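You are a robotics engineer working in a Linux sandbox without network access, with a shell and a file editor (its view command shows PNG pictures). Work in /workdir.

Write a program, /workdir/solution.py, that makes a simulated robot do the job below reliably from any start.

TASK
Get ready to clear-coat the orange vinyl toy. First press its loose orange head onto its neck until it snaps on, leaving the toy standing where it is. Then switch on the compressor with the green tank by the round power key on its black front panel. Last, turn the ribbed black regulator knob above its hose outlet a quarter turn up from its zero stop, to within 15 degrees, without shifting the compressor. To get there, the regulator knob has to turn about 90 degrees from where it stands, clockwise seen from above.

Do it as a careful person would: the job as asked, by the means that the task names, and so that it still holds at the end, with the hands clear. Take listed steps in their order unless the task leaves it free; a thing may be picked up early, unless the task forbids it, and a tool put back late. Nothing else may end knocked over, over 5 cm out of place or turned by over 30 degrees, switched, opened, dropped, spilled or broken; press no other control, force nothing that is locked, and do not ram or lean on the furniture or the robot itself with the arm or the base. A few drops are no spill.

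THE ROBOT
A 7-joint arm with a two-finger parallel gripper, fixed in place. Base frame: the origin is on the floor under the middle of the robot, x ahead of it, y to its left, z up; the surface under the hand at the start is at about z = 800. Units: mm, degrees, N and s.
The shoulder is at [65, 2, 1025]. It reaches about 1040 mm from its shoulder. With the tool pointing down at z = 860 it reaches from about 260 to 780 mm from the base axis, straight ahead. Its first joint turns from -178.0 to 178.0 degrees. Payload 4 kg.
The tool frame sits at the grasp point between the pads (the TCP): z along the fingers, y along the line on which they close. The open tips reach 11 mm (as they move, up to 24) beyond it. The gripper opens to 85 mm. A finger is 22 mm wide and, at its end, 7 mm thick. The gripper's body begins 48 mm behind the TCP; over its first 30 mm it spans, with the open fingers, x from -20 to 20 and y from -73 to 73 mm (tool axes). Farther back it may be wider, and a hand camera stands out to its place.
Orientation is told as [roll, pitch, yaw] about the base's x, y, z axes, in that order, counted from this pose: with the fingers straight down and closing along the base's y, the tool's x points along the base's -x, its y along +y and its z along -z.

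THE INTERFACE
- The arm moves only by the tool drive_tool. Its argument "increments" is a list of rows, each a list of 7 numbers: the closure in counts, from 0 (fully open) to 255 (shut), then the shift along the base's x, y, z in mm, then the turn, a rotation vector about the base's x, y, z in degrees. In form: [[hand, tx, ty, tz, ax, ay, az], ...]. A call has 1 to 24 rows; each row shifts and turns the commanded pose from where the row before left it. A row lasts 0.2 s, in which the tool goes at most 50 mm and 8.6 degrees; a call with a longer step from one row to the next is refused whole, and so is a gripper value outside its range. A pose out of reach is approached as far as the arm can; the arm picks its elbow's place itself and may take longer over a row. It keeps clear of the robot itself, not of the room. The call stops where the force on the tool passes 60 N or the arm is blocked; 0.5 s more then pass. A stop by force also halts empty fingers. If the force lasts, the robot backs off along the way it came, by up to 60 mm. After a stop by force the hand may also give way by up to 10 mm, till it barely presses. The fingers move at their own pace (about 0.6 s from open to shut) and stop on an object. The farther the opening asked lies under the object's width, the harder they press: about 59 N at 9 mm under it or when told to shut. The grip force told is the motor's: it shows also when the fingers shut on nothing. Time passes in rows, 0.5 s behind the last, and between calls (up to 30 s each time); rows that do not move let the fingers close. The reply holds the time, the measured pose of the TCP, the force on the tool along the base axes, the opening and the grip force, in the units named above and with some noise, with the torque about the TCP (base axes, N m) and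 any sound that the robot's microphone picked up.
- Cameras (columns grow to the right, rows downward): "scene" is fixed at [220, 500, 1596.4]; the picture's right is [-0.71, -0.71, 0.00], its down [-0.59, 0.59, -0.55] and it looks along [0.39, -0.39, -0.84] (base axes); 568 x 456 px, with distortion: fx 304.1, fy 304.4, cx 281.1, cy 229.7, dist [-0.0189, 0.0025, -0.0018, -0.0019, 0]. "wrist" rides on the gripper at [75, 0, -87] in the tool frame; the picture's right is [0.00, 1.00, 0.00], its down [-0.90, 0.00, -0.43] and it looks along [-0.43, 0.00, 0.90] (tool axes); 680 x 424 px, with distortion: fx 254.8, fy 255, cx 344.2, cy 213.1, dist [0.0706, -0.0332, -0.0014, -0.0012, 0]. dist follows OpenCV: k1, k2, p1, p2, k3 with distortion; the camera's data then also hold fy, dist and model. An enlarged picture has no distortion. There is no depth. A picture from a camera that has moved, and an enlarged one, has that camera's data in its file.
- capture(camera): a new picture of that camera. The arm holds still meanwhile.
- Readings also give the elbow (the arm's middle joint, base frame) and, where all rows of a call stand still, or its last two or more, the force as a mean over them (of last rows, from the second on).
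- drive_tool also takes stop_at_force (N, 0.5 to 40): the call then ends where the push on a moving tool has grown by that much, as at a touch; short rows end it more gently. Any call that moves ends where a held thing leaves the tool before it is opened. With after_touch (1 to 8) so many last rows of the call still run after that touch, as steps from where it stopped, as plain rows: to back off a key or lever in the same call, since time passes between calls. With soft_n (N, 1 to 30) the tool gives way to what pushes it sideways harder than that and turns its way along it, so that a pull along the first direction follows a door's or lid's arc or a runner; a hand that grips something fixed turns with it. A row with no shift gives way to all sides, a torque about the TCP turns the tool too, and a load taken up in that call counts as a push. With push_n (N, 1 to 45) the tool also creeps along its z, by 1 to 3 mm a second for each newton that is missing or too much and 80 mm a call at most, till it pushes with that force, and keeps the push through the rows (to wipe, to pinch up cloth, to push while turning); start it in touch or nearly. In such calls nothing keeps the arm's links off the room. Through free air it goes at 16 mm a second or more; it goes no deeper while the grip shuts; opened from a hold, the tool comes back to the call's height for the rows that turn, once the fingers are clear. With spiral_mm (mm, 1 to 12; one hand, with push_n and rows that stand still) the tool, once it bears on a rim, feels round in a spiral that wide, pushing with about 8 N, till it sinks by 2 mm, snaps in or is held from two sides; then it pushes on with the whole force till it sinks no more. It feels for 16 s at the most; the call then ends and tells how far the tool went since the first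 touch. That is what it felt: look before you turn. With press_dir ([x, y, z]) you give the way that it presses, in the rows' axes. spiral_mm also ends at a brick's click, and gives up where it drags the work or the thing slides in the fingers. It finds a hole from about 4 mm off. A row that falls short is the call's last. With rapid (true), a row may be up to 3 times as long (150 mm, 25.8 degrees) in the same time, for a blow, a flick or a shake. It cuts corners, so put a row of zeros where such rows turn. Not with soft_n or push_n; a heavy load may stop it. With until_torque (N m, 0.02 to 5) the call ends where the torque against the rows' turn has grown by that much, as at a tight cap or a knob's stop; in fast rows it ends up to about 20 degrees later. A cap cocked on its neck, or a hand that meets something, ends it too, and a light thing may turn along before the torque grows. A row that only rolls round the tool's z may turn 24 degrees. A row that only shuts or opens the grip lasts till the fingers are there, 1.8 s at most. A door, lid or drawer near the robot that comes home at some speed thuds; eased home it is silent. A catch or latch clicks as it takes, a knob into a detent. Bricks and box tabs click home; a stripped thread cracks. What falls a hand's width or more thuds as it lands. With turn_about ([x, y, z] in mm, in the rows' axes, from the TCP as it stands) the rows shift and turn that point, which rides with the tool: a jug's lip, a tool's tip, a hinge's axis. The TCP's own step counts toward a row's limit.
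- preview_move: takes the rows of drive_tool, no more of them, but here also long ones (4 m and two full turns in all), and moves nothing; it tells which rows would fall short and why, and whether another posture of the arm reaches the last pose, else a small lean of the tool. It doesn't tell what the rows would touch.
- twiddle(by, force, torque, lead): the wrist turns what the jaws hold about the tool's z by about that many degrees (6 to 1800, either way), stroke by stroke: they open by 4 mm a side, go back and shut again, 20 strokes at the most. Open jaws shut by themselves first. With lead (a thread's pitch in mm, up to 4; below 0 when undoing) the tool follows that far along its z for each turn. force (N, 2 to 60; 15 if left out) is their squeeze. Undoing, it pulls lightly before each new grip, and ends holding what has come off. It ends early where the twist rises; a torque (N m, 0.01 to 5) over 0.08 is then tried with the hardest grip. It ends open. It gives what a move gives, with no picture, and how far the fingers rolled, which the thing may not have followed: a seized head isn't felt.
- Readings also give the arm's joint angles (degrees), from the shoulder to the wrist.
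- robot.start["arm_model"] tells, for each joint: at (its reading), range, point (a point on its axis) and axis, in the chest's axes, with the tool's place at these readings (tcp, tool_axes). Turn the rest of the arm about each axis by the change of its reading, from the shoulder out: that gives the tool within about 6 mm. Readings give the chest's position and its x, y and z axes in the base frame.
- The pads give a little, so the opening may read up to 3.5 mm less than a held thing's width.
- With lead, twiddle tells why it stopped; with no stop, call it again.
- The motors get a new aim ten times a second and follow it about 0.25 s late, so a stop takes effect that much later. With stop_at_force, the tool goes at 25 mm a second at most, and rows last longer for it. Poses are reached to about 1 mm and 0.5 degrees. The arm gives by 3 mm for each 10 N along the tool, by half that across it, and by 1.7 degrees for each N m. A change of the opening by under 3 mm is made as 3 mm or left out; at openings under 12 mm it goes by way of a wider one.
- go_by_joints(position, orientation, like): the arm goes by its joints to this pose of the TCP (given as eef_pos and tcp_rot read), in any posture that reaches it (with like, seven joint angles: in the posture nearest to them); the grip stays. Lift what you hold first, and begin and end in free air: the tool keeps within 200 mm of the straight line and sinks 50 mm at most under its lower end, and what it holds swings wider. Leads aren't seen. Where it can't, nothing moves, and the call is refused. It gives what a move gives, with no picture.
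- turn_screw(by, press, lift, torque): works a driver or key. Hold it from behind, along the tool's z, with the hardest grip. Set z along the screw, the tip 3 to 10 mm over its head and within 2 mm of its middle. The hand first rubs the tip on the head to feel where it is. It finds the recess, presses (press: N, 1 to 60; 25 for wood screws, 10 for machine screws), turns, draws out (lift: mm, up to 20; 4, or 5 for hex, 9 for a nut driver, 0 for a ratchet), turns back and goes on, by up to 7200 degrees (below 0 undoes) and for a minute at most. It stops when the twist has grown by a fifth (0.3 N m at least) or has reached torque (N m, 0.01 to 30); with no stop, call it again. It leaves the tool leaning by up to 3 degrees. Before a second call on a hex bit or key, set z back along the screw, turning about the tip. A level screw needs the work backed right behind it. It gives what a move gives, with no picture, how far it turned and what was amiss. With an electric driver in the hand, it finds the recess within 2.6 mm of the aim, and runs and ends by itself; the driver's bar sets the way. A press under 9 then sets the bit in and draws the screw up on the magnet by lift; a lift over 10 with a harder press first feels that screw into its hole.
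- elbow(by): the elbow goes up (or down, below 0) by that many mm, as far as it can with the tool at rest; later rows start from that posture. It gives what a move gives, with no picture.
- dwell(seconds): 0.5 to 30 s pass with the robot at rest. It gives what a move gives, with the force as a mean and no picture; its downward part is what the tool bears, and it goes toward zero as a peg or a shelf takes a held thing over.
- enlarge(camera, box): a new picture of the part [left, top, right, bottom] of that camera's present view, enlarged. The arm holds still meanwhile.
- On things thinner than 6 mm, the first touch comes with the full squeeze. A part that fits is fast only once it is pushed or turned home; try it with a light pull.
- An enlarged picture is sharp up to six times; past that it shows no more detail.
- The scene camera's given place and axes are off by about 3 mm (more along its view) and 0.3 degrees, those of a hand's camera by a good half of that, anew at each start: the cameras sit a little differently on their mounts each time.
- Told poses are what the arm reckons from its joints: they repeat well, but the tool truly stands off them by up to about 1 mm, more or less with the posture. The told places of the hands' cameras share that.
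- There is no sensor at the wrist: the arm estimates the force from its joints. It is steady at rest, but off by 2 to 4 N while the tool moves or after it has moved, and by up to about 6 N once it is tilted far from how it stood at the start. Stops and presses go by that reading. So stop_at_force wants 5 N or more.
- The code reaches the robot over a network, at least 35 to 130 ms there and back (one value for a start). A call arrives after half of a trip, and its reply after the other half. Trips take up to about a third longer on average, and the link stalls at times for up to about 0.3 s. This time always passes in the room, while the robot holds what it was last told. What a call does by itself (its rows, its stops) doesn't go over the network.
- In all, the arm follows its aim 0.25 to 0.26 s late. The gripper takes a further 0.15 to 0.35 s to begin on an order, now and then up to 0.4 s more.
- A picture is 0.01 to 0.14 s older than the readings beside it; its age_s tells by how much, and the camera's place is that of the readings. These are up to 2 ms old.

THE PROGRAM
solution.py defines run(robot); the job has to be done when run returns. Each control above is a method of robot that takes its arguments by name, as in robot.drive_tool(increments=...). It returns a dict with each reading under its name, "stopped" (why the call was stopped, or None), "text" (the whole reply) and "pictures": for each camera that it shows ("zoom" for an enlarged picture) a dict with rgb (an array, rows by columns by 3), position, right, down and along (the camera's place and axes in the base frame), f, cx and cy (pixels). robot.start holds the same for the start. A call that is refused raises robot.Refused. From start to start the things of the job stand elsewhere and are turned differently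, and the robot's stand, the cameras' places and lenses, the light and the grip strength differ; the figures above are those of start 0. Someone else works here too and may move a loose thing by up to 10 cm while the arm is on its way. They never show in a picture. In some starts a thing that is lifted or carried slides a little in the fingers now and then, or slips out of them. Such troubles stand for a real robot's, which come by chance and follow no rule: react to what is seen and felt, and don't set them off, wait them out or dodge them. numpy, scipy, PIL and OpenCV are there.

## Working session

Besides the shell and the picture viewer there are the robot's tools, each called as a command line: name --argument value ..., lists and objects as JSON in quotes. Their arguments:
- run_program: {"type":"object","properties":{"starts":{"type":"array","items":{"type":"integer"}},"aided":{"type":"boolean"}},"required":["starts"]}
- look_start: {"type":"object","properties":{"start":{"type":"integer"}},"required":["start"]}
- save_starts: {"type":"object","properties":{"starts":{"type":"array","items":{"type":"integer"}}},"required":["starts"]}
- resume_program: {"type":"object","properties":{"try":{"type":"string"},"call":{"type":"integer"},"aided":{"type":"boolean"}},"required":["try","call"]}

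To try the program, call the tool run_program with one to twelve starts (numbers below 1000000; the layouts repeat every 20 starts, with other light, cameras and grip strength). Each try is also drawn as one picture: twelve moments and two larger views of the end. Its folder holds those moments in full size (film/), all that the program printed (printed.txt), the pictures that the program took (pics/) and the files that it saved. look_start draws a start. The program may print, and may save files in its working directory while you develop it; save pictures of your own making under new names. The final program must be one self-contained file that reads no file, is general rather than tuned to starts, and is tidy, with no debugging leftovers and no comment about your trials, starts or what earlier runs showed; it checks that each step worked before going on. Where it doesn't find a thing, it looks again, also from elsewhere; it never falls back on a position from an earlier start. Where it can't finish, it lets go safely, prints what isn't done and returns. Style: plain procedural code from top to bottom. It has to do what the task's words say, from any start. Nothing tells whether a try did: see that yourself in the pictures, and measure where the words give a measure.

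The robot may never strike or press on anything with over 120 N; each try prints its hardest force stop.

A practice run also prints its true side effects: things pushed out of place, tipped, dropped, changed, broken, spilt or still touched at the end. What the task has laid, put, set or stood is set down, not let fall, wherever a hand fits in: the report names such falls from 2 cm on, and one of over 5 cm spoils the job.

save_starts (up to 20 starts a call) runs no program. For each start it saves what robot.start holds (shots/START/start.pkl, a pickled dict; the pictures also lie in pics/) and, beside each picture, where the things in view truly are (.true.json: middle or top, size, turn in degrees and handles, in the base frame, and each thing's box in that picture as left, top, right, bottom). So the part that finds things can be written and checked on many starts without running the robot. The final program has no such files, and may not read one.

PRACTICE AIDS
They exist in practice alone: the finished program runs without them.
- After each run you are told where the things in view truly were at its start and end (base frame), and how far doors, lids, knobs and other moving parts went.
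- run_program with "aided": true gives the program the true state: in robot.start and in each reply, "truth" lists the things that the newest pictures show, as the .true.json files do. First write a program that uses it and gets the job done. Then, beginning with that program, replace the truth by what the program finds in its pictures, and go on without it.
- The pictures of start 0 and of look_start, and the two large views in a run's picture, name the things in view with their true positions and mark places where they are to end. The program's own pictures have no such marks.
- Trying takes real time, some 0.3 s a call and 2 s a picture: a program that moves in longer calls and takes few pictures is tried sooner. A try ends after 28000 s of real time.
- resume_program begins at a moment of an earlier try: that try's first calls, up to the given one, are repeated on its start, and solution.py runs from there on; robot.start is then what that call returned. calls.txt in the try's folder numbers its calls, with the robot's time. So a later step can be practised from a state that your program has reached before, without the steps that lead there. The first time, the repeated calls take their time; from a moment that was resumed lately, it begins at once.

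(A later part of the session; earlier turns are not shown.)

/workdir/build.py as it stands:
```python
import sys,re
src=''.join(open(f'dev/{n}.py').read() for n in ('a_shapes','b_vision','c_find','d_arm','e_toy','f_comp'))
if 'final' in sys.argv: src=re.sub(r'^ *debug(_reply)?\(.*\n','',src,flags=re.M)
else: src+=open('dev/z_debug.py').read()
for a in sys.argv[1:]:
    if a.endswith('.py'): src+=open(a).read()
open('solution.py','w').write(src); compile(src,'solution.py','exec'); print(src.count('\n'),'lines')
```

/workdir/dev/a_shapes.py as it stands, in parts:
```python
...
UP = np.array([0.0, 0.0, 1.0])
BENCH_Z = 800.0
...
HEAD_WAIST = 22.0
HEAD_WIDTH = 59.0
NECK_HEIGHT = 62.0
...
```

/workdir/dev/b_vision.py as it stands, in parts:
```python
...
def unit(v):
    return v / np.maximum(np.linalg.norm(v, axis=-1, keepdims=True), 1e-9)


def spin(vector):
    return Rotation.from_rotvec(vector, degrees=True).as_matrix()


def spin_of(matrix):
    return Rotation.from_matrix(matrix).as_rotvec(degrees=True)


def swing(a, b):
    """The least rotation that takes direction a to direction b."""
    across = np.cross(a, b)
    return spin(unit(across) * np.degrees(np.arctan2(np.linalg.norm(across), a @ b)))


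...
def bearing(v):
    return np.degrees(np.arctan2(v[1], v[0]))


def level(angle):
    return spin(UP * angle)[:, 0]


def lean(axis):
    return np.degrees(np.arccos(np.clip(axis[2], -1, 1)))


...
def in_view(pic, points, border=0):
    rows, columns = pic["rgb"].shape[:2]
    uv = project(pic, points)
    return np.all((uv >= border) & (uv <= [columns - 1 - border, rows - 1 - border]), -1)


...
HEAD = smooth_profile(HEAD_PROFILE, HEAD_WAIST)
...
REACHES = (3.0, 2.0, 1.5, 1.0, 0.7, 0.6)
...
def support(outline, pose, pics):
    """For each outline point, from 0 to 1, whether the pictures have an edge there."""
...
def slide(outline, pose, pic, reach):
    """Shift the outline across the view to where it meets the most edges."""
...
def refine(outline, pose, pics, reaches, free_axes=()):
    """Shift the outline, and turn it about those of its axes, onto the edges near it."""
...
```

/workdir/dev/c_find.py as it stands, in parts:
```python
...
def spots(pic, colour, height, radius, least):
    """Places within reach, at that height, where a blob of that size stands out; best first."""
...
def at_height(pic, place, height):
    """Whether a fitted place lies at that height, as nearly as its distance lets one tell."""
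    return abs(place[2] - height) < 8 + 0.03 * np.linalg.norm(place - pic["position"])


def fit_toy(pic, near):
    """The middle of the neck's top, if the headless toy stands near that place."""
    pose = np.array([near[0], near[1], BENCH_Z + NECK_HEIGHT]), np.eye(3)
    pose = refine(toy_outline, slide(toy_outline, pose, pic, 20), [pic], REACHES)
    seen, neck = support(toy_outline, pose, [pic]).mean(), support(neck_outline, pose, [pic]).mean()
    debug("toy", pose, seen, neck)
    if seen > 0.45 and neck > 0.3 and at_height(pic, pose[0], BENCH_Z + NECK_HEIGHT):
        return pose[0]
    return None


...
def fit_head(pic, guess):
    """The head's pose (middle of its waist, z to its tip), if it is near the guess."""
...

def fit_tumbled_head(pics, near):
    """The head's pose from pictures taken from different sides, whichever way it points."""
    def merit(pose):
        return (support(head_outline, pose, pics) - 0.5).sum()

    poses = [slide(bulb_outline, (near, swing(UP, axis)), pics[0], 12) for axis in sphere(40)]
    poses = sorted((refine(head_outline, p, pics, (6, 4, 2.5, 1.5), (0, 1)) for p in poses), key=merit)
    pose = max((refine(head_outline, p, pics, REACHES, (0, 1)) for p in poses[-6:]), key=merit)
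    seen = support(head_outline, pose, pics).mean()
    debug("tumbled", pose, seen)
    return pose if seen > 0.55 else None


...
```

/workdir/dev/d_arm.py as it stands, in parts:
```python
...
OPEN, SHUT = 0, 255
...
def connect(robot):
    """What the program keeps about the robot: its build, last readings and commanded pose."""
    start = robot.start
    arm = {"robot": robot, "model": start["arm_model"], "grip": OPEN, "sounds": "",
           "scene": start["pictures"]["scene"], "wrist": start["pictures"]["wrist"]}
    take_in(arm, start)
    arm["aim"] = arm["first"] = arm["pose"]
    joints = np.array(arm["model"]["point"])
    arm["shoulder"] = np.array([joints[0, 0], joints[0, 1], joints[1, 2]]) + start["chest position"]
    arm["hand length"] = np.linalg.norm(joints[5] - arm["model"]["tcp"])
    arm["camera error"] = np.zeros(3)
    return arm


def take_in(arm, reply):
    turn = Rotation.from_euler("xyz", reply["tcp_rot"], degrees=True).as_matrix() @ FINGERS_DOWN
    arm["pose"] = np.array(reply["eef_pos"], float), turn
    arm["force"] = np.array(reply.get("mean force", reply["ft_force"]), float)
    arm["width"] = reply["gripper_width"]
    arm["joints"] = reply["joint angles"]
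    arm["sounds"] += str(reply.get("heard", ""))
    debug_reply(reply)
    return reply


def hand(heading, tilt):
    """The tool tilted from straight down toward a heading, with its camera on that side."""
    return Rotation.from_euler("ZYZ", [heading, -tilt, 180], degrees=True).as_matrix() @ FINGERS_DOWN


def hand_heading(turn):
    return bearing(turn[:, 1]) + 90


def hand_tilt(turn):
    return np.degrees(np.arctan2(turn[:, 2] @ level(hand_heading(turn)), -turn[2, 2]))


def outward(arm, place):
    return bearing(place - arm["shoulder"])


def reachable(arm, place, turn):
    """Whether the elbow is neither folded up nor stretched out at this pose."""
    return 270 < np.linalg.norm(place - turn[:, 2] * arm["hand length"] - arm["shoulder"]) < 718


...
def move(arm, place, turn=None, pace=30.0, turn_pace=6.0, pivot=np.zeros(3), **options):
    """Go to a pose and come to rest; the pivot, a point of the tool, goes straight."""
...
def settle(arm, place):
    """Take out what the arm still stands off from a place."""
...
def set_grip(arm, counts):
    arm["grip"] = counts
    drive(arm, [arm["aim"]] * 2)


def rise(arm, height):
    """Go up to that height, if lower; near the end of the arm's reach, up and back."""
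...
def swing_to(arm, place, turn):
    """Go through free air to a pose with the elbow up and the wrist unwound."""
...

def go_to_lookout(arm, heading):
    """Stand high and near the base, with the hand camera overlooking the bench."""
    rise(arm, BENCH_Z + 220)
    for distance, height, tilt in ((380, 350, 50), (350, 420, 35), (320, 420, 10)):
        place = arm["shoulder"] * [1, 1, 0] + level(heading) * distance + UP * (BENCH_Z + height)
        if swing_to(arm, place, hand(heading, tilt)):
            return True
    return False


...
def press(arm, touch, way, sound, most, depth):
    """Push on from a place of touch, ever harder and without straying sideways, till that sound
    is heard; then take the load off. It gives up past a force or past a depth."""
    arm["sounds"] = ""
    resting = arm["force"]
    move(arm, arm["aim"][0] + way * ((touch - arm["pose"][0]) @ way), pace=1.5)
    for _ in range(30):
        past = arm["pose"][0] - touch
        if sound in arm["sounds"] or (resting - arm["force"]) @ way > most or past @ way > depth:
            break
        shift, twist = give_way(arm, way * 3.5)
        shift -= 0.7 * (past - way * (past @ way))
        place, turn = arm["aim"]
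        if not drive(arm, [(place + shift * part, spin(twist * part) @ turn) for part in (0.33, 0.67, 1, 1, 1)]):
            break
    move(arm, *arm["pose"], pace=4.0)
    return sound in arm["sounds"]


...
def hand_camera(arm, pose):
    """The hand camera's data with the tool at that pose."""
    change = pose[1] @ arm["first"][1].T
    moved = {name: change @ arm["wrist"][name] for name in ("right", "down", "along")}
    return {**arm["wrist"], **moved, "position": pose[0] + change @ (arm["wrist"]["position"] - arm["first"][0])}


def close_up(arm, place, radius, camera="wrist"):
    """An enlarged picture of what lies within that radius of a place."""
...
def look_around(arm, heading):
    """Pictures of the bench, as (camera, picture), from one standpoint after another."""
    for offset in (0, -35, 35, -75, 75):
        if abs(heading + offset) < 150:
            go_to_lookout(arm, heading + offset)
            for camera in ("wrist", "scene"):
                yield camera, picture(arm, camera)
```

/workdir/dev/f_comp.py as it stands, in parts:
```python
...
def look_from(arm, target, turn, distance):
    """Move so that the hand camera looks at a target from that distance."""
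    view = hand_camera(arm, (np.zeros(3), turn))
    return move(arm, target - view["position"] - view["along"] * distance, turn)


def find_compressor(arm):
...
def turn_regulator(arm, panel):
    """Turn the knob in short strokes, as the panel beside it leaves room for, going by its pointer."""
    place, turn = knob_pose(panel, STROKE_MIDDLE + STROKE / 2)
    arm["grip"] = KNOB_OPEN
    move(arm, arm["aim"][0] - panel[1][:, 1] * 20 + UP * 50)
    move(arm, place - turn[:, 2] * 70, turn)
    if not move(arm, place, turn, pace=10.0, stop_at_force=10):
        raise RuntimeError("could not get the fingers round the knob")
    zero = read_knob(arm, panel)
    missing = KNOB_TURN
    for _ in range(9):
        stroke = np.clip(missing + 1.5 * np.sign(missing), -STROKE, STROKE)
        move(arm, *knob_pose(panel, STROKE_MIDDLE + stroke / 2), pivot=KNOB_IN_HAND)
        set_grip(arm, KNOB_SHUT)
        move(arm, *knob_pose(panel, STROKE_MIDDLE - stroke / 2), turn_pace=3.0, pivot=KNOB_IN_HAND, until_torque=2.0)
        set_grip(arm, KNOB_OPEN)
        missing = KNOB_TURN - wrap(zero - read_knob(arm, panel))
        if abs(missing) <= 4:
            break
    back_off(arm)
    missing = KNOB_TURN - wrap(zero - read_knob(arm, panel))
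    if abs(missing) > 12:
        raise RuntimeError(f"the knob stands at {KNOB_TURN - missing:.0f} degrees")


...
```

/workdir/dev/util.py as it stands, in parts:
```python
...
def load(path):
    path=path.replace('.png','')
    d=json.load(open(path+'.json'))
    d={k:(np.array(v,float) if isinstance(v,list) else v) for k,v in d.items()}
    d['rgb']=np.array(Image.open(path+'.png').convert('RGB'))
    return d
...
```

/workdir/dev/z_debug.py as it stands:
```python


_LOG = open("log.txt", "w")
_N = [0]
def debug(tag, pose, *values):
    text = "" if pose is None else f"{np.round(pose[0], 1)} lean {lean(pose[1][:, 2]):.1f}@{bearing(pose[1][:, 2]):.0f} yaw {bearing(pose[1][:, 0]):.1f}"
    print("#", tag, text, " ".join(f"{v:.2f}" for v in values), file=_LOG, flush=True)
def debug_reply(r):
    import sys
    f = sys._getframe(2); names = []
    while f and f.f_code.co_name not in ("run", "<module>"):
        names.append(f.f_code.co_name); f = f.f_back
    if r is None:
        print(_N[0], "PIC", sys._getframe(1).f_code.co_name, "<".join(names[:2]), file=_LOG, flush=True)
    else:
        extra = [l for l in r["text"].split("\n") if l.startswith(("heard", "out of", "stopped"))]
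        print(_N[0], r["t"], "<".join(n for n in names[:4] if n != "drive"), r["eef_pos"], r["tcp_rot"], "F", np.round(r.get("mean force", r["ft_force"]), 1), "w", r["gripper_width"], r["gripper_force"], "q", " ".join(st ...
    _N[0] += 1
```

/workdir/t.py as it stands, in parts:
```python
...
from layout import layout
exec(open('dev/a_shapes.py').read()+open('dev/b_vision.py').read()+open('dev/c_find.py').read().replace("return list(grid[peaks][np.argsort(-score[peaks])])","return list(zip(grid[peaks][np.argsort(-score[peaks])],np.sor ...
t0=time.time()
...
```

View /tmp/m.png

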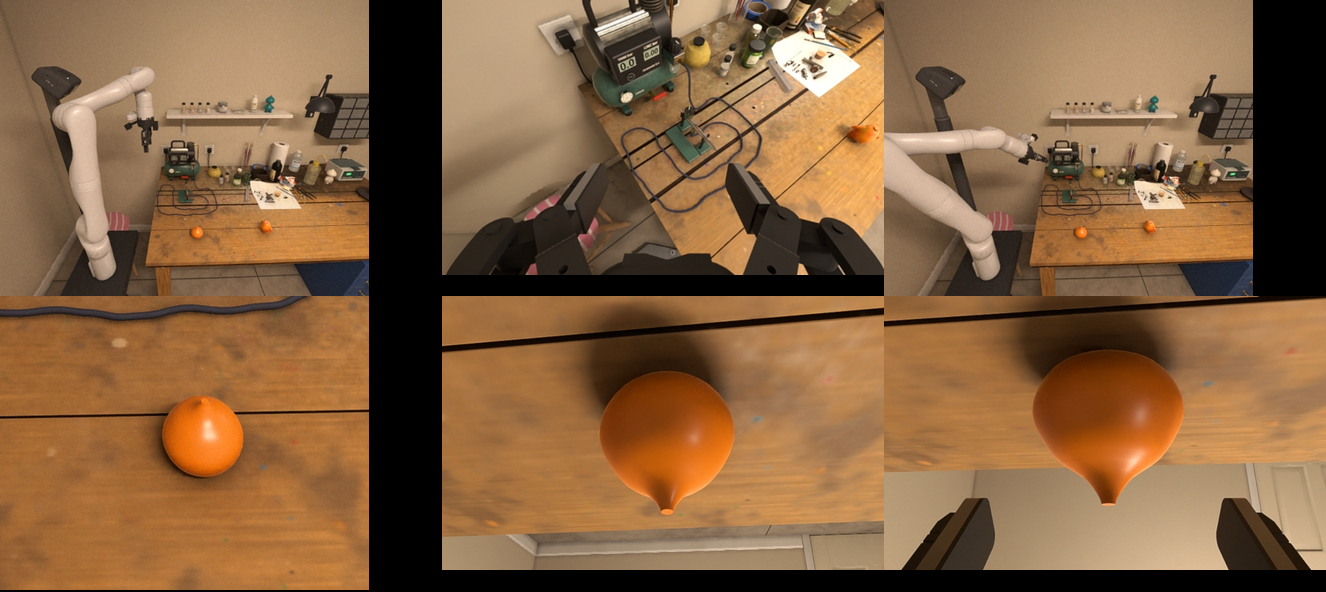

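```bash
cd /workdir && cat > dev/e_toy.py <<'E'


# ---------------------------------------------------------------- step 1: the head onto the neck

PAD_DEPTH = 2.0
TRAVEL_LIFT = 88.0
HOVER = 10.0
SEAT_TILT = 30.0
BENCH_TILTS = np.arange(-45.0, 61.0, 5.0)


def onto_height(pic, place, height):
    """The place moved along the line of sight to a height."""
    sight = place - pic["position"]
    return place + sight * (height - place[2]) / sight[2]


def find_parts(arm, near, wanted=("head", "neck")):
    """The rough places of the loose head's middle and of the top of the toy's neck."""
    heights = {"neck": BENCH_Z + NECK_HEIGHT, "head": BENCH_Z + HEAD_WAIST}
    found = {}
    for camera, wide in look_around(arm, outward(arm, near)):
        for spot in spots(wide, orangeness, BENCH_Z + 28, 27, 0.05)[:5]:
            if any(np.linalg.norm((spot - place)[:2]) < 35 for place in found.values()):
                continue
            pic = close_up(arm, spot, 60, camera)
            name, pose = "neck", fit_toy(pic, spot)
            if pose is None and "head" in wanted and "head" not in found:
                name, pose = "head", fit_head_any_way([pic], onto_height(pic, spot, heights["head"]))
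            if pose is not None and at_height(pic, pose[0], heights[name]):
                found[name] = onto_height(pic, pose[0], heights[name])
            if all(name in found for name in wanted):
                return [found[name] for name in wanted]
    raise RuntimeError("found no " + ("loose head on the bench" if "neck" in found else "standing toy"))


def upright(head):
    return lean(head[1][:, 2]) < 10


def resting_height(axis):
    """The height of the head's middle when it touches the bench with its axis that way."""
    return BENCH_Z + np.max(HEAD[:, 1] * np.hypot(axis[0], axis[1]) - HEAD[:, 0] * axis[2])


def grasp_place(head, turn):
    middle = np.r_[head[0][:2], max(head[0][2], resting_height(head[1][:, 2]))]
    return middle - turn[:, 2] * PAD_DEPTH


def righting(axis_in_hand):
    """The hand's tilt over the bench at which a held head is most upright, and the lean that is left."""
    leans = [lean(hand(0, tilt) @ axis_in_hand) for tilt in BENCH_TILTS]
    return BENCH_TILTS[np.argmin(leans)], min(leans)


def room_by_toy(place, turn, neck):
    """The gap between the toy and the low parts of the open hand at this pose."""
    parts = np.array([[0, 50, 0], [0, -50, 0], [0, 62, -40], [0, -62, -40], [-42, 0, -72], [-42, 0, -130],
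                      [80, 30, -95], [80, -30, -95]]) @ turn.T + place
    above = np.maximum(parts[:, 2] - neck[2] + 20, 0)
    return np.hypot(np.linalg.norm((parts - neck)[:, :2], axis=1), above).min() - 54


def best_pose(arm, options, neck):
    """Of (cost, place, turn) options, the cheapest pose that is in reach and spares the toy."""
    rated = [(cost + 3 * max(0, 15 - room_by_toy(place, turn, neck)), (place, turn))
             for cost, place, turn in options
             if reachable(arm, place, turn) and reachable(arm, place + UP * TRAVEL_LIFT, turn)]
    if not rated:
        raise RuntimeError("the head is out of reach")
    return min(rated, key=lambda option: option[0])[1]


def plan_grasp(arm, head, neck):
    """A grasp from which an upright head can be seated, or a fallen one stood up."""
    options = []
    for tilt in BENCH_TILTS:
        seats = tilt >= 0 and reachable(arm, neck + UP * (HEAD_WAIST + HOVER), hand(outward(arm, neck), tilt - 3))
        for side in range(-160, 161, 10):
            turn = hand(outward(arm, head[0]) + side, tilt)
            if upright(head):
                cost = abs(tilt - SEAT_TILT) + 0.2 * abs(side) + 100 * (not seats)
            else:
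                axis = head[1][:, 2] @ turn
                cost = righting(axis)[1] + 30 * abs(axis[1]) + 0.05 * abs(side)
            options.append((cost, grasp_place(head, turn), turn))
    return best_pose(arm, options, neck)


def go_over(arm, place, turn):
    """Bring the hand to travelling height over a pose; wide turns are made higher up."""
    target = place + UP * TRAVEL_LIFT
    if np.linalg.norm(spin_of(turn @ arm["aim"][1].T)) > 70:
        rise(arm, target[2] + 80)
        swing_to(arm, target + UP * 80 - level(outward(arm, place)) * 30, turn)
    rise(arm, target[2])
    return move(arm, target, turn)


def inspect_head(arm, near, neck):
    """The head's pose from close by, and from three sides unless it plainly stands upright."""
    if not go_over(arm, *plan_grasp(arm, (near, np.eye(3)), neck)):
        return None
    pics = [close_up(arm, near, 55)]
    head = fit_head(pics[0], (near, np.eye(3)))
    if head is None or not upright(head):
        head = fit_head_any_way(pics, near)
        if head is None:
            return None
        over = arm["aim"][0] + UP * 40 - level(outward(arm, near)) * 20
        for side in (-90, 90):
            move(arm, over + level(outward(arm, near) + side) * 120)
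            pics.append(close_up(arm, head[0], 50))
        head = fit_head_any_way(pics, head[0])
    return (head[0], np.eye(3)) if head and upright(head) else head


def holds_head(arm):
    return arm["grip"] == SHUT and HEAD_WIDTH - 20 < arm["width"] < HEAD_WIDTH + 3


def in_hand(arm, pose):
    place, turn = arm["pose"]
    return (pose[0] - place) @ turn, turn.T @ pose[1]


def pick_up_head(arm, head, neck):
    """Take the head, looking on the way down whether it is still there."""
    place, turn = plan_grasp(arm, head, neck)
    if not go_over(arm, place, turn):
        return False
    for height in (45, 0):
        head = refit_head(close_up(arm, head[0], 55), head)
        if head is None or not move(arm, grasp_place(head, turn) + UP * height, turn, pace=15.0, stop_at_force=8):
            return False
    head = refit_head(close_up(arm, head[0], 55), head)
    if head is None or np.linalg.norm(grasp_place(head, turn) - arm["pose"][0]) > 6:
        return False
    set_grip(arm, SHUT)
    arm["held"] = in_hand(arm, head)
    return holds_head(arm)


def see_held_head(arm):
    """Note anew how the head sits in the hand. False if it is no longer there."""
    place, turn = arm["pose"]
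    guess = place + turn @ arm["held"][0], turn @ arm["held"][1]
    head = fit_head(close_up(arm, guess[0], 44), guess) if holds_head(arm) else None
    if head is not None:
        arm["held"] = in_hand(arm, head)
    return head is not None


def release_head(arm, spot, neck):
    """Open the hand. A head that is still in it is first set down on that spot, as upright as can be."""
    if holds_head(arm):
        middle, axis = arm["held"][0], arm["held"][1][:, 2]
        if np.linalg.norm((spot - neck)[:2]) < 85:
            spot = neck + level(bearing(spot - neck)) * 85
        options = []
        for side in range(-90, 91, 10):
            turn = hand(outward(arm, spot) + side, righting(axis)[0])
            cost = 0.3 * abs(abs(side) - 70) + 0.05 * np.linalg.norm(spin_of(turn @ arm["aim"][1].T))
            options.append((cost, np.r_[spot[:2], resting_height(turn @ axis)] - turn @ middle, turn))
        place, turn = best_pose(arm, options, neck)
        go_over(arm, place, turn)
        if holds_head(arm):
            move(arm, place - UP * 2, turn, pace=10.0, stop_at_force=7)
    if arm["grip"] != OPEN:
        set_grip(arm, OPEN)


def holding_pose(arm, foot, heading):
    """The tool's pose at which the held head stands upright with its foot on that place."""
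    turn = hand(heading, SEAT_TILT)
    turn = swing(turn @ arm["held"][1][:, 2], UP) @ turn
    return foot + UP * HEAD_WAIST - turn @ arm["held"][0], turn


def carry_to_toy(arm, neck):
    """Bring the head to just before the toy. Gives the neck's place as seen from there, or None."""
    for _ in range(3):
        heading = outward(arm, neck)
        place, turn = holding_pose(arm, neck + UP * (HOVER + 8) - level(heading) * 72, heading)
        rise(arm, place[2])
        if not (holds_head(arm) and move(arm, place, turn) and holds_head(arm)):
            break
        toy = fit_toy(close_up(arm, neck - UP * 25, 50), neck)
        if toy is not None:
            return toy[0]
        neck, = find_parts(arm, neck, ("neck",))
    return None


def seat_head(arm, neck):
    """Centre the head over the neck and press till it snaps. Both are seen by the hand camera at
    the same turn of the hand, so that the error of its mount drops out."""
    for _ in range(5):
        if not see_held_head(arm):
            break
        place, turn = holding_pose(arm, neck + UP * HOVER, outward(arm, neck))
        debug("held", arm["held"], *(place - arm["pose"][0]))
        if np.linalg.norm((place - arm["pose"][0])[:2]) < 0.9:
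            return press(arm, place - UP * HOVER, -UP, "snap", 35, 6)
        if not move(arm, place, turn, pace=20.0):
            break
        settle(arm, place)
    return False


def head_on_neck(arm, neck):
    """The head's pose if the hand camera, from above, shows it sitting on the neck."""
    top = neck + UP * HEAD_WAIST
    rise(arm, top[2] + 70)
    if not in_view(hand_camera(arm, arm["pose"]), top):
        return None
    head = fit_head(close_up(arm, top, 55), (top, np.eye(3)))
    return (head[0], np.eye(3)) if head and upright(head) and abs(head[0][2] - top[2]) < 10 else None


def fit_head_on_toy(arm):
    home, neck = find_parts(arm, arm["pose"][0])
    head = inspect_head(arm, home, neck)
    for _ in range(12):
        snapped = False
        try:
            if head is not None and pick_up_head(arm, head, neck) and upright(head):
                for _ in range(3):
                    seen = carry_to_toy(arm, neck)
                    if seen is not None:
                        neck, snapped = seen, seat_head(arm, seen)
                    if seen is None or snapped:
                        set_grip(arm, OPEN if snapped else SHUT)
                        break
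        finally:
            release_head(arm, home, neck)
        head = head_on_neck(arm, neck)
        if head is not None and snapped:
            return
        if head is None:
            near, neck = find_parts(arm, (home + neck) / 2)
            head = inspect_head(arm, near, neck)
    raise RuntimeError("the head did not snap on")
E
python3 - <<'E'
p='dev/c_find.py'; s=open(p).read()
s=s.replace('''    """The middle of the neck's top, if the headless toy stands near that place."""''','''    """The toy's pose (middle of the neck's top), if it stands headless near that place."""''')
s=s.replace('''    if seen > 0.45 and neck > 0.3 and at_height(pic, pose[0], BENCH_Z + NECK_HEIGHT):
        return pose[0]
    return None
''','''    return pose if seen > 0.45 and neck > 0.3 and at_height(pic, pose[0], BENCH_Z + NECK_HEIGHT) else None
''')
s=s.replace('def fit_tumbled_head(pics, near):\n    """The head\'s pose from pictures taken from different sides, whichever way it points."""',
'''def refit_head(pic, guess):
    """The head's pose, if it is near the guess and still points the same way."""
    pose = refine(head_outline, slide(head_outline, guess, pic, 20), [pic], REACHES)
    seen = support(bulb_outline, pose, [pic]).mean()
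    debug("refit", pose, seen)
    return pose if seen > 0.5 and at_height(pic, pose[0], guess[0][2]) else None


def fit_head_any_way(pics, near):
    """The head's pose, whichever way it points. One picture alone can't tell to from fro."""''')
open(p,'w').write(s)
p='dev/d_arm.py'; s=open(p).read()
s=s.replace("((380, 350, 50), (350, 420, 35), (320, 420, 10))","((380, 350, 50), (470, 360, 42), (320, 420, 10))")
s=s.replace('''def hand_tilt(turn):
    return np.degrees(np.arctan2(turn[:, 2] @ level(hand_heading(turn)), -turn[2, 2]))


''','')
open(p,'w').write(s)
E
python3 - <<'E'
import pickle,numpy as np
s=pickle.load(open('/workdir/shots/0/start.pkl','rb')); m=s['arm_model']
print(m.keys(), m['range']); P=np.array(m['point']); print(np.linalg.norm(np.diff(P,axis=0),axis=1).round(1), np.linalg.norm(P[5]-m['tcp']), np.linalg.norm(P[3]-P[1]), np.linalg.norm(P[5]-P[3]))
E
grep -h -m2 -i "preview" -A3 runs/00*/printed.txt | head -12 | cut -c1-300
```

```text
dict_keys(['at', 'range', 'point', 'axis', 'slides', 'tcp', 'tool_axes']) [[-175.0, 175.0], [-126.0, 126.0], [-175.0, 175.0], [2.0, 145.0], [-175.0, 175.0], [-117.0, 117.0], [-175.0, 175.0]]
[128.5 210.5 210.5 208.5 105.9 167.5] 309.5002100160838 420.87439931647066 314.38514595953797
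```

```bash
cd /workdir && python3 - <<'E'
p='dev/d_arm.py'; s=open(p).read()
s=s.replace('''    arm["hand length"] = np.linalg.norm(joints[5] - arm["model"]["tcp"])
''','''    arm["links"] = np.linalg.norm(np.diff([joints[1], joints[3], joints[5], arm["model"]["tcp"]], axis=0), axis=1)
''')
s=s.replace('''    """Whether the elbow is neither folded up nor stretched out at this pose."""
    return 270 < np.linalg.norm(place - turn[:, 2] * arm["hand length"] - arm["shoulder"]) < 718
''','''    """Whether, with the elbow up, neither elbow nor wrist is at the end of its bend at this pose."""
    upper, fore, tool = arm["links"]
    wrist = place - turn[:, 2] * tool - arm["shoulder"]
    span = np.linalg.norm(wrist)
    if not 270 < span < upper + fore - 17:
        return False
    dip = np.degrees(np.arccos((span ** 2 + fore ** 2 - upper ** 2) / (2 * span * fore)))
    return spin(unit(np.cross(UP, wrist)) * dip) @ unit(wrist) @ turn[:, 2] > np.cos(np.radians(112))
''')
s=s.replace('''    arm["sounds"] = ""
    resting = arm["force"]
''','''    before, resting = len(arm["sounds"]), arm["force"]
''').replace('if sound in arm["sounds"] or','if sound in arm["sounds"][before:] or').replace('return sound in arm["sounds"]\n','return sound in arm["sounds"][before:]\n')
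s=s.replace('''def go_to_lookout(''','''def keep_elbow_up(arm):
    if arm["elbow"][2] < arm["shoulder"][2] + 150:
        take_in(arm, arm["robot"].elbow(by=120))


def go_to_lookout(''')
s=s.replace('''    arm["joints"] = reply["joint angles"]
''','''    arm["joints"], arm["elbow"] = reply["joint angles"], reply["elbow"]
''')
open(p,'w').write(s)

p='dev/e_toy.py'; s=open(p).read()
s=s.replace('''    """Open the hand. A head that is still in it is first set down on that spot, as upright as can be."""
    if holds_head(arm):''','''    """Open the hand. A head that is still loose is first set down on that spot, as upright as can be."""
    if holds_head(arm) and not snapped(arm):''')
s=s.replace('''def in_hand(arm, pose):''','''def snapped(arm):
    return "snap" in arm["sounds"]


def in_hand(arm, pose):''')
s=s[:s.index('def head_on_neck')]+'''def mount_head(arm, neck):
    """Try a few times to press the held head on. Gives the neck's place as last seen."""
    for _ in range(3):
        seen = carry_to_toy(arm, neck)
        if seen is None:
            break
        neck = seen
        if seat_head(arm, neck):
            break
    return neck


def head_on_neck(arm, neck):
    """The head's pose if the hand camera, from above, shows it sitting on the neck."""
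    top = neck + UP * HEAD_WAIST
    for height in (70, 130):
        rise(arm, top[2] + height)
        if in_view(hand_camera(arm, arm["pose"]), top):
            head = fit_head(close_up(arm, top, 55), (top, np.eye(3)))
            if head is not None and upright(head) and abs(head[0][2] - top[2]) < 10:
                return head[0], np.eye(3)
    return None


def fit_head_on_toy(arm):
    home, neck = find_parts(arm, arm["pose"][0])
    head = inspect_head(arm, home, neck)
    for _ in range(12):
        try:
            if head is not None and pick_up_head(arm, head, neck) and upright(head):
                neck = mount_head(arm, neck)
        finally:
            release_head(arm, home, neck)
        head = head_on_neck(arm, neck)
        if head is None:
            near, neck = find_parts(arm, (home + neck) / 2)
            head = inspect_head(arm, near, neck)
            arm["sounds"] = ""
        elif snapped(arm):
            return
    raise RuntimeError("the head did not snap on")
'''
open(p,'w').write(s)

p='dev/f_comp.py'; s=open(p).read()
s=s.replace('''    return move(arm, target - view["position"] - view["along"] * distance, turn)
''','''    move(arm, target - view["position"] - view["along"] * distance, turn)
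    keep_elbow_up(arm)
''')
s=s.replace('''    move(arm, place - turn[:, 2] * 70, turn)
    if not move''','''    move(arm, place - turn[:, 2] * 70, turn)
    keep_elbow_up(arm)
    if not move''')
open(p,'w').write(s)
E
cat > dev/t_toy.py <<'E'

def run(robot):
    arm = connect(robot)
    try:
        fit_head_on_toy(arm); print("OK")
    except RuntimeError as e: print("FAIL", e)
    rise(arm, 1020); p = arm["aim"][0]
    swing_to(arm, arm["shoulder"] + level(outward(arm, p)) * 500 + UP * 500, hand(outward(arm, p), 150))
E
python3 build.py dev/t_toy.py
```

```text
1104 lines
```

run_program --starts '[117,101,102,103,106,107,108,110,111,114,115,116]'

```text
start 117: the program ran to its end; ended at 60 s after 34 calls; force stops 0; side effects: none; picture: runs/015_start117/film.png
truly, at the start (base frame, mm): orange vinyl toy middle [852.0, 148.0, 831.0], turned 114.0 degrees; compressor power key middle [369.0, 586.0, 965.0], slid to -0.0 (shut 0.0, open 2.0); regulator knob middle [500.0, 591.0, 984.0], turned to 0.0 degrees (shut 0.0, open 280.0); whole airbrush middle [450.0, 414.0, 877.0], turned 0.0 degrees
truly, at the end (base frame, mm): orange vinyl toy middle [850.0, 149.0, 831.0], turned 114.0 degrees; regulator knob middle [500.0, 591.0, 984.0], turned to 0.0 degrees (shut 0.0, open 280.0)
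truly, parts that move: compressor power key slides from 0 (shut) to 2 (open) mm: -0 at the start, -0 to -0 on the way, -0 at the end; regulator knob turns from 0 (shut) to 280 (open) degrees: 0 at the start, 0 to 0 on the way, 0 at the end; drain lever turns from 0 (shut) to 90 (open) degrees: -0 at the start, -0 to -0 on the way, -0 at the end; spray trigger slides from 0 (shut) to 3 (open) mm: -0 at the start, -0 to -0 on the way, -0 at the end
OK

start 101: the program ran to its end; ended at 53 s after 31 calls; force stops 0; side effects: none; picture: runs/015_start101/film.png
truly, at the start (base frame, mm): orange vinyl toy middle [624.0, 95.0, 831.0], turned -11.0 degrees; compressor power key middle [369.0, 586.0, 965.0], slid to -0.0 (shut 0.0, open 2.0); regulator knob middle [500.0, 591.0, 984.0], turned to 0.0 degrees (shut 0.0, open 280.0); whole airbrush middle [450.0, 414.0, 877.0], turned 0.0 degrees
truly, at the end (base frame, mm): orange vinyl toy middle [622.0, 95.0, 831.0], turned -11.0 degrees; compressor power key middle [369.0, 586.0, 965.0], slid to -0.0 (shut 0.0, open 2.0); regulator knob middle [500.0, 591.0, 984.0], turned to 0.0 degrees (shut 0.0, open 280.0)
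truly, parts that move: compressor power key slides from 0 (shut) to 2 (open) mm: -0 at the start, -0 to -0 on the way, -0 at the end; regulator knob turns from 0 (shut) to 280 (open) degrees: 0 at the start, 0 to 0 on the way, 0 at the end; drain lever turns from 0 (shut) to 90 (open) degrees: -0 at the start, -0 to -0 on the way, -0 at the end; spray trigger slides from 0 (shut) to 3 (open) mm: -0 at the start, -0 to -0 on the way, -0 at the end
OK

start 102: the program ran to its end; ended at 58 s after 38 calls; force stops 0; side effects: none; picture: runs/015_start102/film.png
truly, at the start (base frame, mm): orange vinyl toy middle [670.0, 64.0, 831.0], turned 142.0 degrees; regulator knob middle [500.0, 591.0, 984.0], turned to 0.0 degrees (shut 0.0, open 280.0)
truly, at the end (base frame, mm): orange vinyl toy middle [668.0, 65.0, 831.0], turned 142.0 degrees; regulator knob middle [500.0, 591.0, 984.0], turned to 0.0 degrees (shut 0.0, open 280.0)
truly, parts that move: regulator knob turns from 0 (shut) to 280 (open) degrees: 0 at the start, 0 to 0 on the way, 0 at the end; compressor power key slides from 0 (shut) to 2 (open) mm: -0 at the start, -0 to -0 on the way, -0 at the end; spray trigger slides from 0 (shut) to 3 (open) mm: -0 at the start, -0 to -0 on the way, -0 at the end; drain lever turns from 0 (shut) to 90 (open) degrees: -0 at the start, -0 to -0 on the way, -0 at the end
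OK

start 103: the program ran to its end; ended at 59 s after 39 calls; force stops 0; side effects: none; picture: runs/015_start103/film.png
truly, at the start (base frame, mm): orange vinyl toy middle [633.0, 23.0, 831.0], turned 65.0 degrees; regulator knob middle [500.0, 541.0, 984.0], turned to 0.0 degrees (shut 0.0, open 280.0); yellow paint bottle middle [361.0, 676.0, 1314.0], turned 0.0 degrees; orange paint bottle middle [416.0, 676.0, 1314.0], turned 0.0 degrees
truly, at the end (base frame, mm): orange vinyl toy middle [631.0, 23.0, 831.0], turned 64.0 degrees; regulator knob middle [500.0, 541.0, 984.0], turned to 0.0 degrees (shut 0.0, open 280.0)
truly, parts that move: regulator knob turns from 0 (shut) to 280 (open) degrees: 0 at the start, 0 to 0 on the way, 0 at the end; compressor power key slides from 0 (shut) to 2 (open) mm: -0 at the start, -0 to -0 on the way, -0 at the end; spray trigger slides from 0 (shut) to 3 (open) mm: -0 at the start, -0 to -0 on the way, -0 at the end
OK

start 106: the program ran to its end; ended at 59 s after 36 calls; force stops 0; side effects: none; picture: runs/015_start106/film.png
truly, at the start (base frame, mm): orange vinyl toy middle [704.0, 179.0, 831.0], turned 170.0 degrees; regulator knob middle [500.0, 641.0, 984.0], turned to 0.0 degrees (shut 0.0, open 280.0)
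truly, at the end (base frame, mm): orange vinyl toy middle [701.0, 178.0, 831.0], turned 169.0 degrees; regulator knob middle [500.0, 641.0, 984.0], turned to 0.0 degrees (shut 0.0, open 280.0)
truly, parts that move: regulator knob turns from 0 (shut) to 280 (open) degrees: 0 at the start, 0 to 0 on the way, 0 at the end; spray trigger slides from 0 (shut) to 3 (open) mm: -0 at the start, -0 to -0 on the way, -0 at the end; drain lever turns from 0 (shut) to 90 (open) degrees: -0 at the start, -0 to -0 on the way, -0 at the end
OK

start 107: the program ran to its end; ended at 58 s after 38 calls; force stops 0; side effects: none; picture: runs/015_start107/film.png
truly, at the start (base frame, mm): orange vinyl toy middle [612.0, 188.0, 831.0], turned -87.0 degrees; regulator knob middle [550.0, 591.0, 984.0], turned to 0.0 degrees (shut 0.0, open 280.0)
truly, at the end (base frame, mm): orange vinyl toy middle [610.0, 188.0, 831.0], turned -87.0 degrees; regulator knob middle [550.0, 591.0, 984.0], turned to 0.0 degrees (shut 0.0, open 280.0)
truly, parts that move: regulator knob turns from 0 (shut) to 280 (open) degrees: 0 at the start, 0 to 0 on the way, 0 at the end; compressor power key slides from 0 (shut) to 2 (open) mm: -0 at the start, -0 to -0 on the way, -0 at the end; spray trigger slides from 0 (shut) to 3 (open) mm: -0 at the start, -0 to -0 on the way, -0 at the end; drain lever turns from 0 (shut) to 90 (open) degrees: -0 at the start, -0 to -0 on the way, -0 at the end
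OK

start 108: the program ran to its end; ended at 139 s after 91 calls; force stops 0; side effects: none; picture: runs/015_start108/film.png
truly, at the start (base frame, mm): orange vinyl toy middle [694.0, 65.0, 831.0], turned -74.0 degrees; compressor power key middle [419.0, 586.0, 965.0], slid to -0.0 (shut 0.0, open 2.0); regulator knob middle [550.0, 591.0, 984.0], turned to 0.0 degrees (shut 0.0, open 280.0); spray trigger middle [500.0, 425.0, 897.0], slid to -0.0 (shut 0.0, open 3.0); whole airbrush middle [500.0, 414.0, 877.0], turned 0.0 degrees; orange toy head middle [540.0, 130.0, 828.0], turned 0.0 degrees
truly, at the end (base frame, mm): orange vinyl toy middle [692.0, 63.0, 831.0], turned -75.0 degrees; regulator knob middle [550.0, 591.0, 984.0], turned to 0.0 degrees (shut 0.0, open 280.0)
truly, parts that move: compressor power key slides from 0 (shut) to 2 (open) mm: -0 at the start, -0 to -0 on the way, -0 at the end; regulator knob turns from 0 (shut) to 280 (open) degrees: 0 at the start, 0 to 0 on the way, 0 at the end; spray trigger slides from 0 (shut) to 3 (open) mm: -0 at the start, -0 to -0 on the way, -0 at the end; drain lever turns from 0 (shut) to 90 (open) degrees: -0 at the start, -0 to -0 on the way, -0 at the end
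OK

start 110: the program ran to its end; ended at 56 s after 31 calls; force stops 0; side effects: none; picture: runs/015_start110/film.png
truly, at the start (base frame, mm): orange vinyl toy middle [704.0, 167.0, 831.0], turned -159.0 degrees; compressor power key middle [369.0, 536.0, 965.0], slid to -0.0 (shut 0.0, open 2.0); regulator knob middle [500.0, 541.0, 984.0], turned to 0.0 degrees (shut 0.0, open 280.0); orange toy head middle [490.0, 80.0, 828.0], turned 0.0 degrees; spray trigger middle [450.0, 375.0, 897.0], slid to -0.0 (shut 0.0, open 3.0)
truly, at the end (base frame, mm): orange vinyl toy middle [703.0, 167.0, 831.0], turned -159.0 degrees; regulator knob middle [500.0, 541.0, 984.0], turned to 0.0 degrees (shut 0.0, open 280.0)
truly, parts that move: compressor power key slides from 0 (shut) to 2 (open) mm: -0 at the start, -0 to -0 on the way, -0 at the end; regulator knob turns from 0 (shut) to 280 (open) degrees: 0 at the start, 0 to 0 on the way, 0 at the end; spray trigger slides from 0 (shut) to 3 (open) mm: -0 at the start, -0 to -0 on the way, -0 at the end
OK

start 111: the program ran to its end; ended at 59 s after 39 calls; force stops 0; side effects: none; picture: runs/015_start111/film.png
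truly, at the start (base frame, mm): orange vinyl toy middle [788.0, 149.0, 831.0], turned -56.0 degrees; regulator knob middle [550.0, 591.0, 984.0], turned to 0.0 degrees (shut 0.0, open 280.0)
truly, at the end (base frame, mm): orange vinyl toy middle [786.0, 149.0, 831.0], turned -56.0 degrees; regulator knob middle [550.0, 591.0, 984.0], turned to 0.0 degrees (shut 0.0, open 280.0)
truly, parts that move: regulator knob turns from 0 (shut) to 280 (open) degrees: 0 at the start, 0 to 0 on the way, 0 at the end; compressor power key slides from 0 (shut) to 2 (open) mm: -0 at the start, -0 to -0 on the way, -0 at the end; spray trigger slides from 0 (shut) to 3 (open) mm: -0 at the start, -0 to -0 on the way, -0 at the end
OK

start 114: the program ran to its end; ended at 58 s after 35 calls; force stops 0; side effects: none; picture: runs/015_start114/film.png
truly, at the start (base frame, mm): orange vinyl toy middle [838.0, 188.0, 831.0], turned -8.0 degrees; regulator knob middle [550.0, 591.0, 984.0], turned to 0.0 degrees (shut 0.0, open 280.0)
truly, at the end (base frame, mm): orange vinyl toy middle [834.0, 187.0, 831.0], turned -7.0 degrees; regulator knob middle [550.0, 591.0, 984.0], turned to 0.0 degrees (shut 0.0, open 280.0)
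truly, parts that move: regulator knob turns from 0 (shut) to 280 (open) degrees: 0 at the start, 0 to 0 on the way, 0 at the end; compressor power key slides from 0 (shut) to 2 (open) mm: -0 at the start, -0 to -0 on the way, -0 at the end; spray trigger slides from 0 (shut) to 3 (open) mm: -0 at the start, -0 to -0 on the way, -0 at the end; drain lever turns from 0 (shut) to 90 (open) degrees: -0 at the start, -0 to -0 on the way, -0 at the end
OK

start 115: the program ran to its end; ended at 55 s after 34 calls; force stops 0; side effects: none; picture: runs/015_start115/film.png
truly, at the start (base frame, mm): orange vinyl toy middle [569.0, 84.0, 831.0], turned -102.0 degrees; compressor power key middle [369.0, 636.0, 965.0], slid to -0.0 (shut 0.0, open 2.0); regulator knob middle [500.0, 641.0, 984.0], turned to 0.0 degrees (shut 0.0, open 280.0)
truly, at the end (base frame, mm): orange vinyl toy middle [567.0, 84.0, 831.0], turned -102.0 degrees
truly, parts that move: compressor power key slides from 0 (shut) to 2 (open) mm: -0 at the start, -0 to -0 on the way, -0 at the end; regulator knob turns from 0 (shut) to 280 (open) degrees: 0 at the start, 0 to 0 on the way, 0 at the end; spray trigger slides from 0 (shut) to 3 (open) mm: -0 at the start, -0 to -0 on the way, -0 at the end
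OK

start 116: the program ran to its end; ended at 103 s after 62 calls; force stops 0; side effects: none; picture: runs/015_start116/film.png
truly, at the start (base frame, mm): orange vinyl toy middle [727.0, 150.0, 831.0], turned -12.0 degrees; compressor power key middle [369.0, 536.0, 965.0], slid to -0.0 (shut 0.0, open 2.0); regulator knob middle [500.0, 541.0, 984.0], turned to 0.0 degrees (shut 0.0, open 280.0); yellow paint bottle middle [390.0, 637.0, 1314.0], turned 0.0 degrees; spray trigger middle [450.0, 375.0, 897.0], slid to -0.0 (shut 0.0, open 3.0); whole airbrush middle [450.0, 364.0, 877.0], turned 0.0 degrees
truly, at the end (base frame, mm): orange vinyl toy middle [725.0, 150.0, 831.0], turned -12.0 degrees; compressor power key middle [369.0, 536.0, 965.0], slid to -0.0 (shut 0.0, open 2.0); regulator knob middle [500.0, 541.0, 984.0], turned to 0.0 degrees (shut 0.0, open 280.0); orange toy head middle [725.0, 150.0, 890.0], turned -7.0 degrees; needle case middle [855.0, 384.0, 808.0], turned 159.0 degrees; air valve middle [931.0, 336.0, 806.0], turned 141.0 degrees; chuck nut middle [925.0, 364.0, 804.0], turned -91.0 degrees; airbrush handle middle [976.0, 307.0, 806.0], turned 84.0 degrees; spring guide middle [947.0, 356.0, 805.0], turned 99.0 degrees; spray trigger middle [450.0, 375.0, 897.0], slid to -0.0 (shut 0.0, open 3.0); needle guide middle [939.0, 379.0, 803.0], turned -84.0 degrees; whole airbrush middle [450.0, 364.0, 877.0], turned 0.0 degrees; green paint jar cap middle [814.0, 497.0, 872.0], turned 75.0 degrees; airbrush trigger middle [918.0, 408.0, 807.0], turned 0.0 degrees; needle cap middle [932.0, 404.0, 803.0], turned 0.0 degrees; needle spring middle [947.0, 392.0, 803.0], turned 98.0 degrees
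truly, parts that move: compressor power key slides from 0 (shut) to 2 (open) mm: -0 at the start, -0 to -0 on the way, -0 at the end; regulator knob turns from 0 (shut) to 280 (open) degrees: 0 at the start, 0 to 0 on the way, 0 at the end; spray trigger slides from 0 (shut) to 3 (open) mm: -0 at the start, -0 to -0 on the way, -0 at the end; drain lever turns from 0 (shut) to 90 (open) degrees: -0 at the start, -0 to -0 on the way, -0 at the end
OK
```

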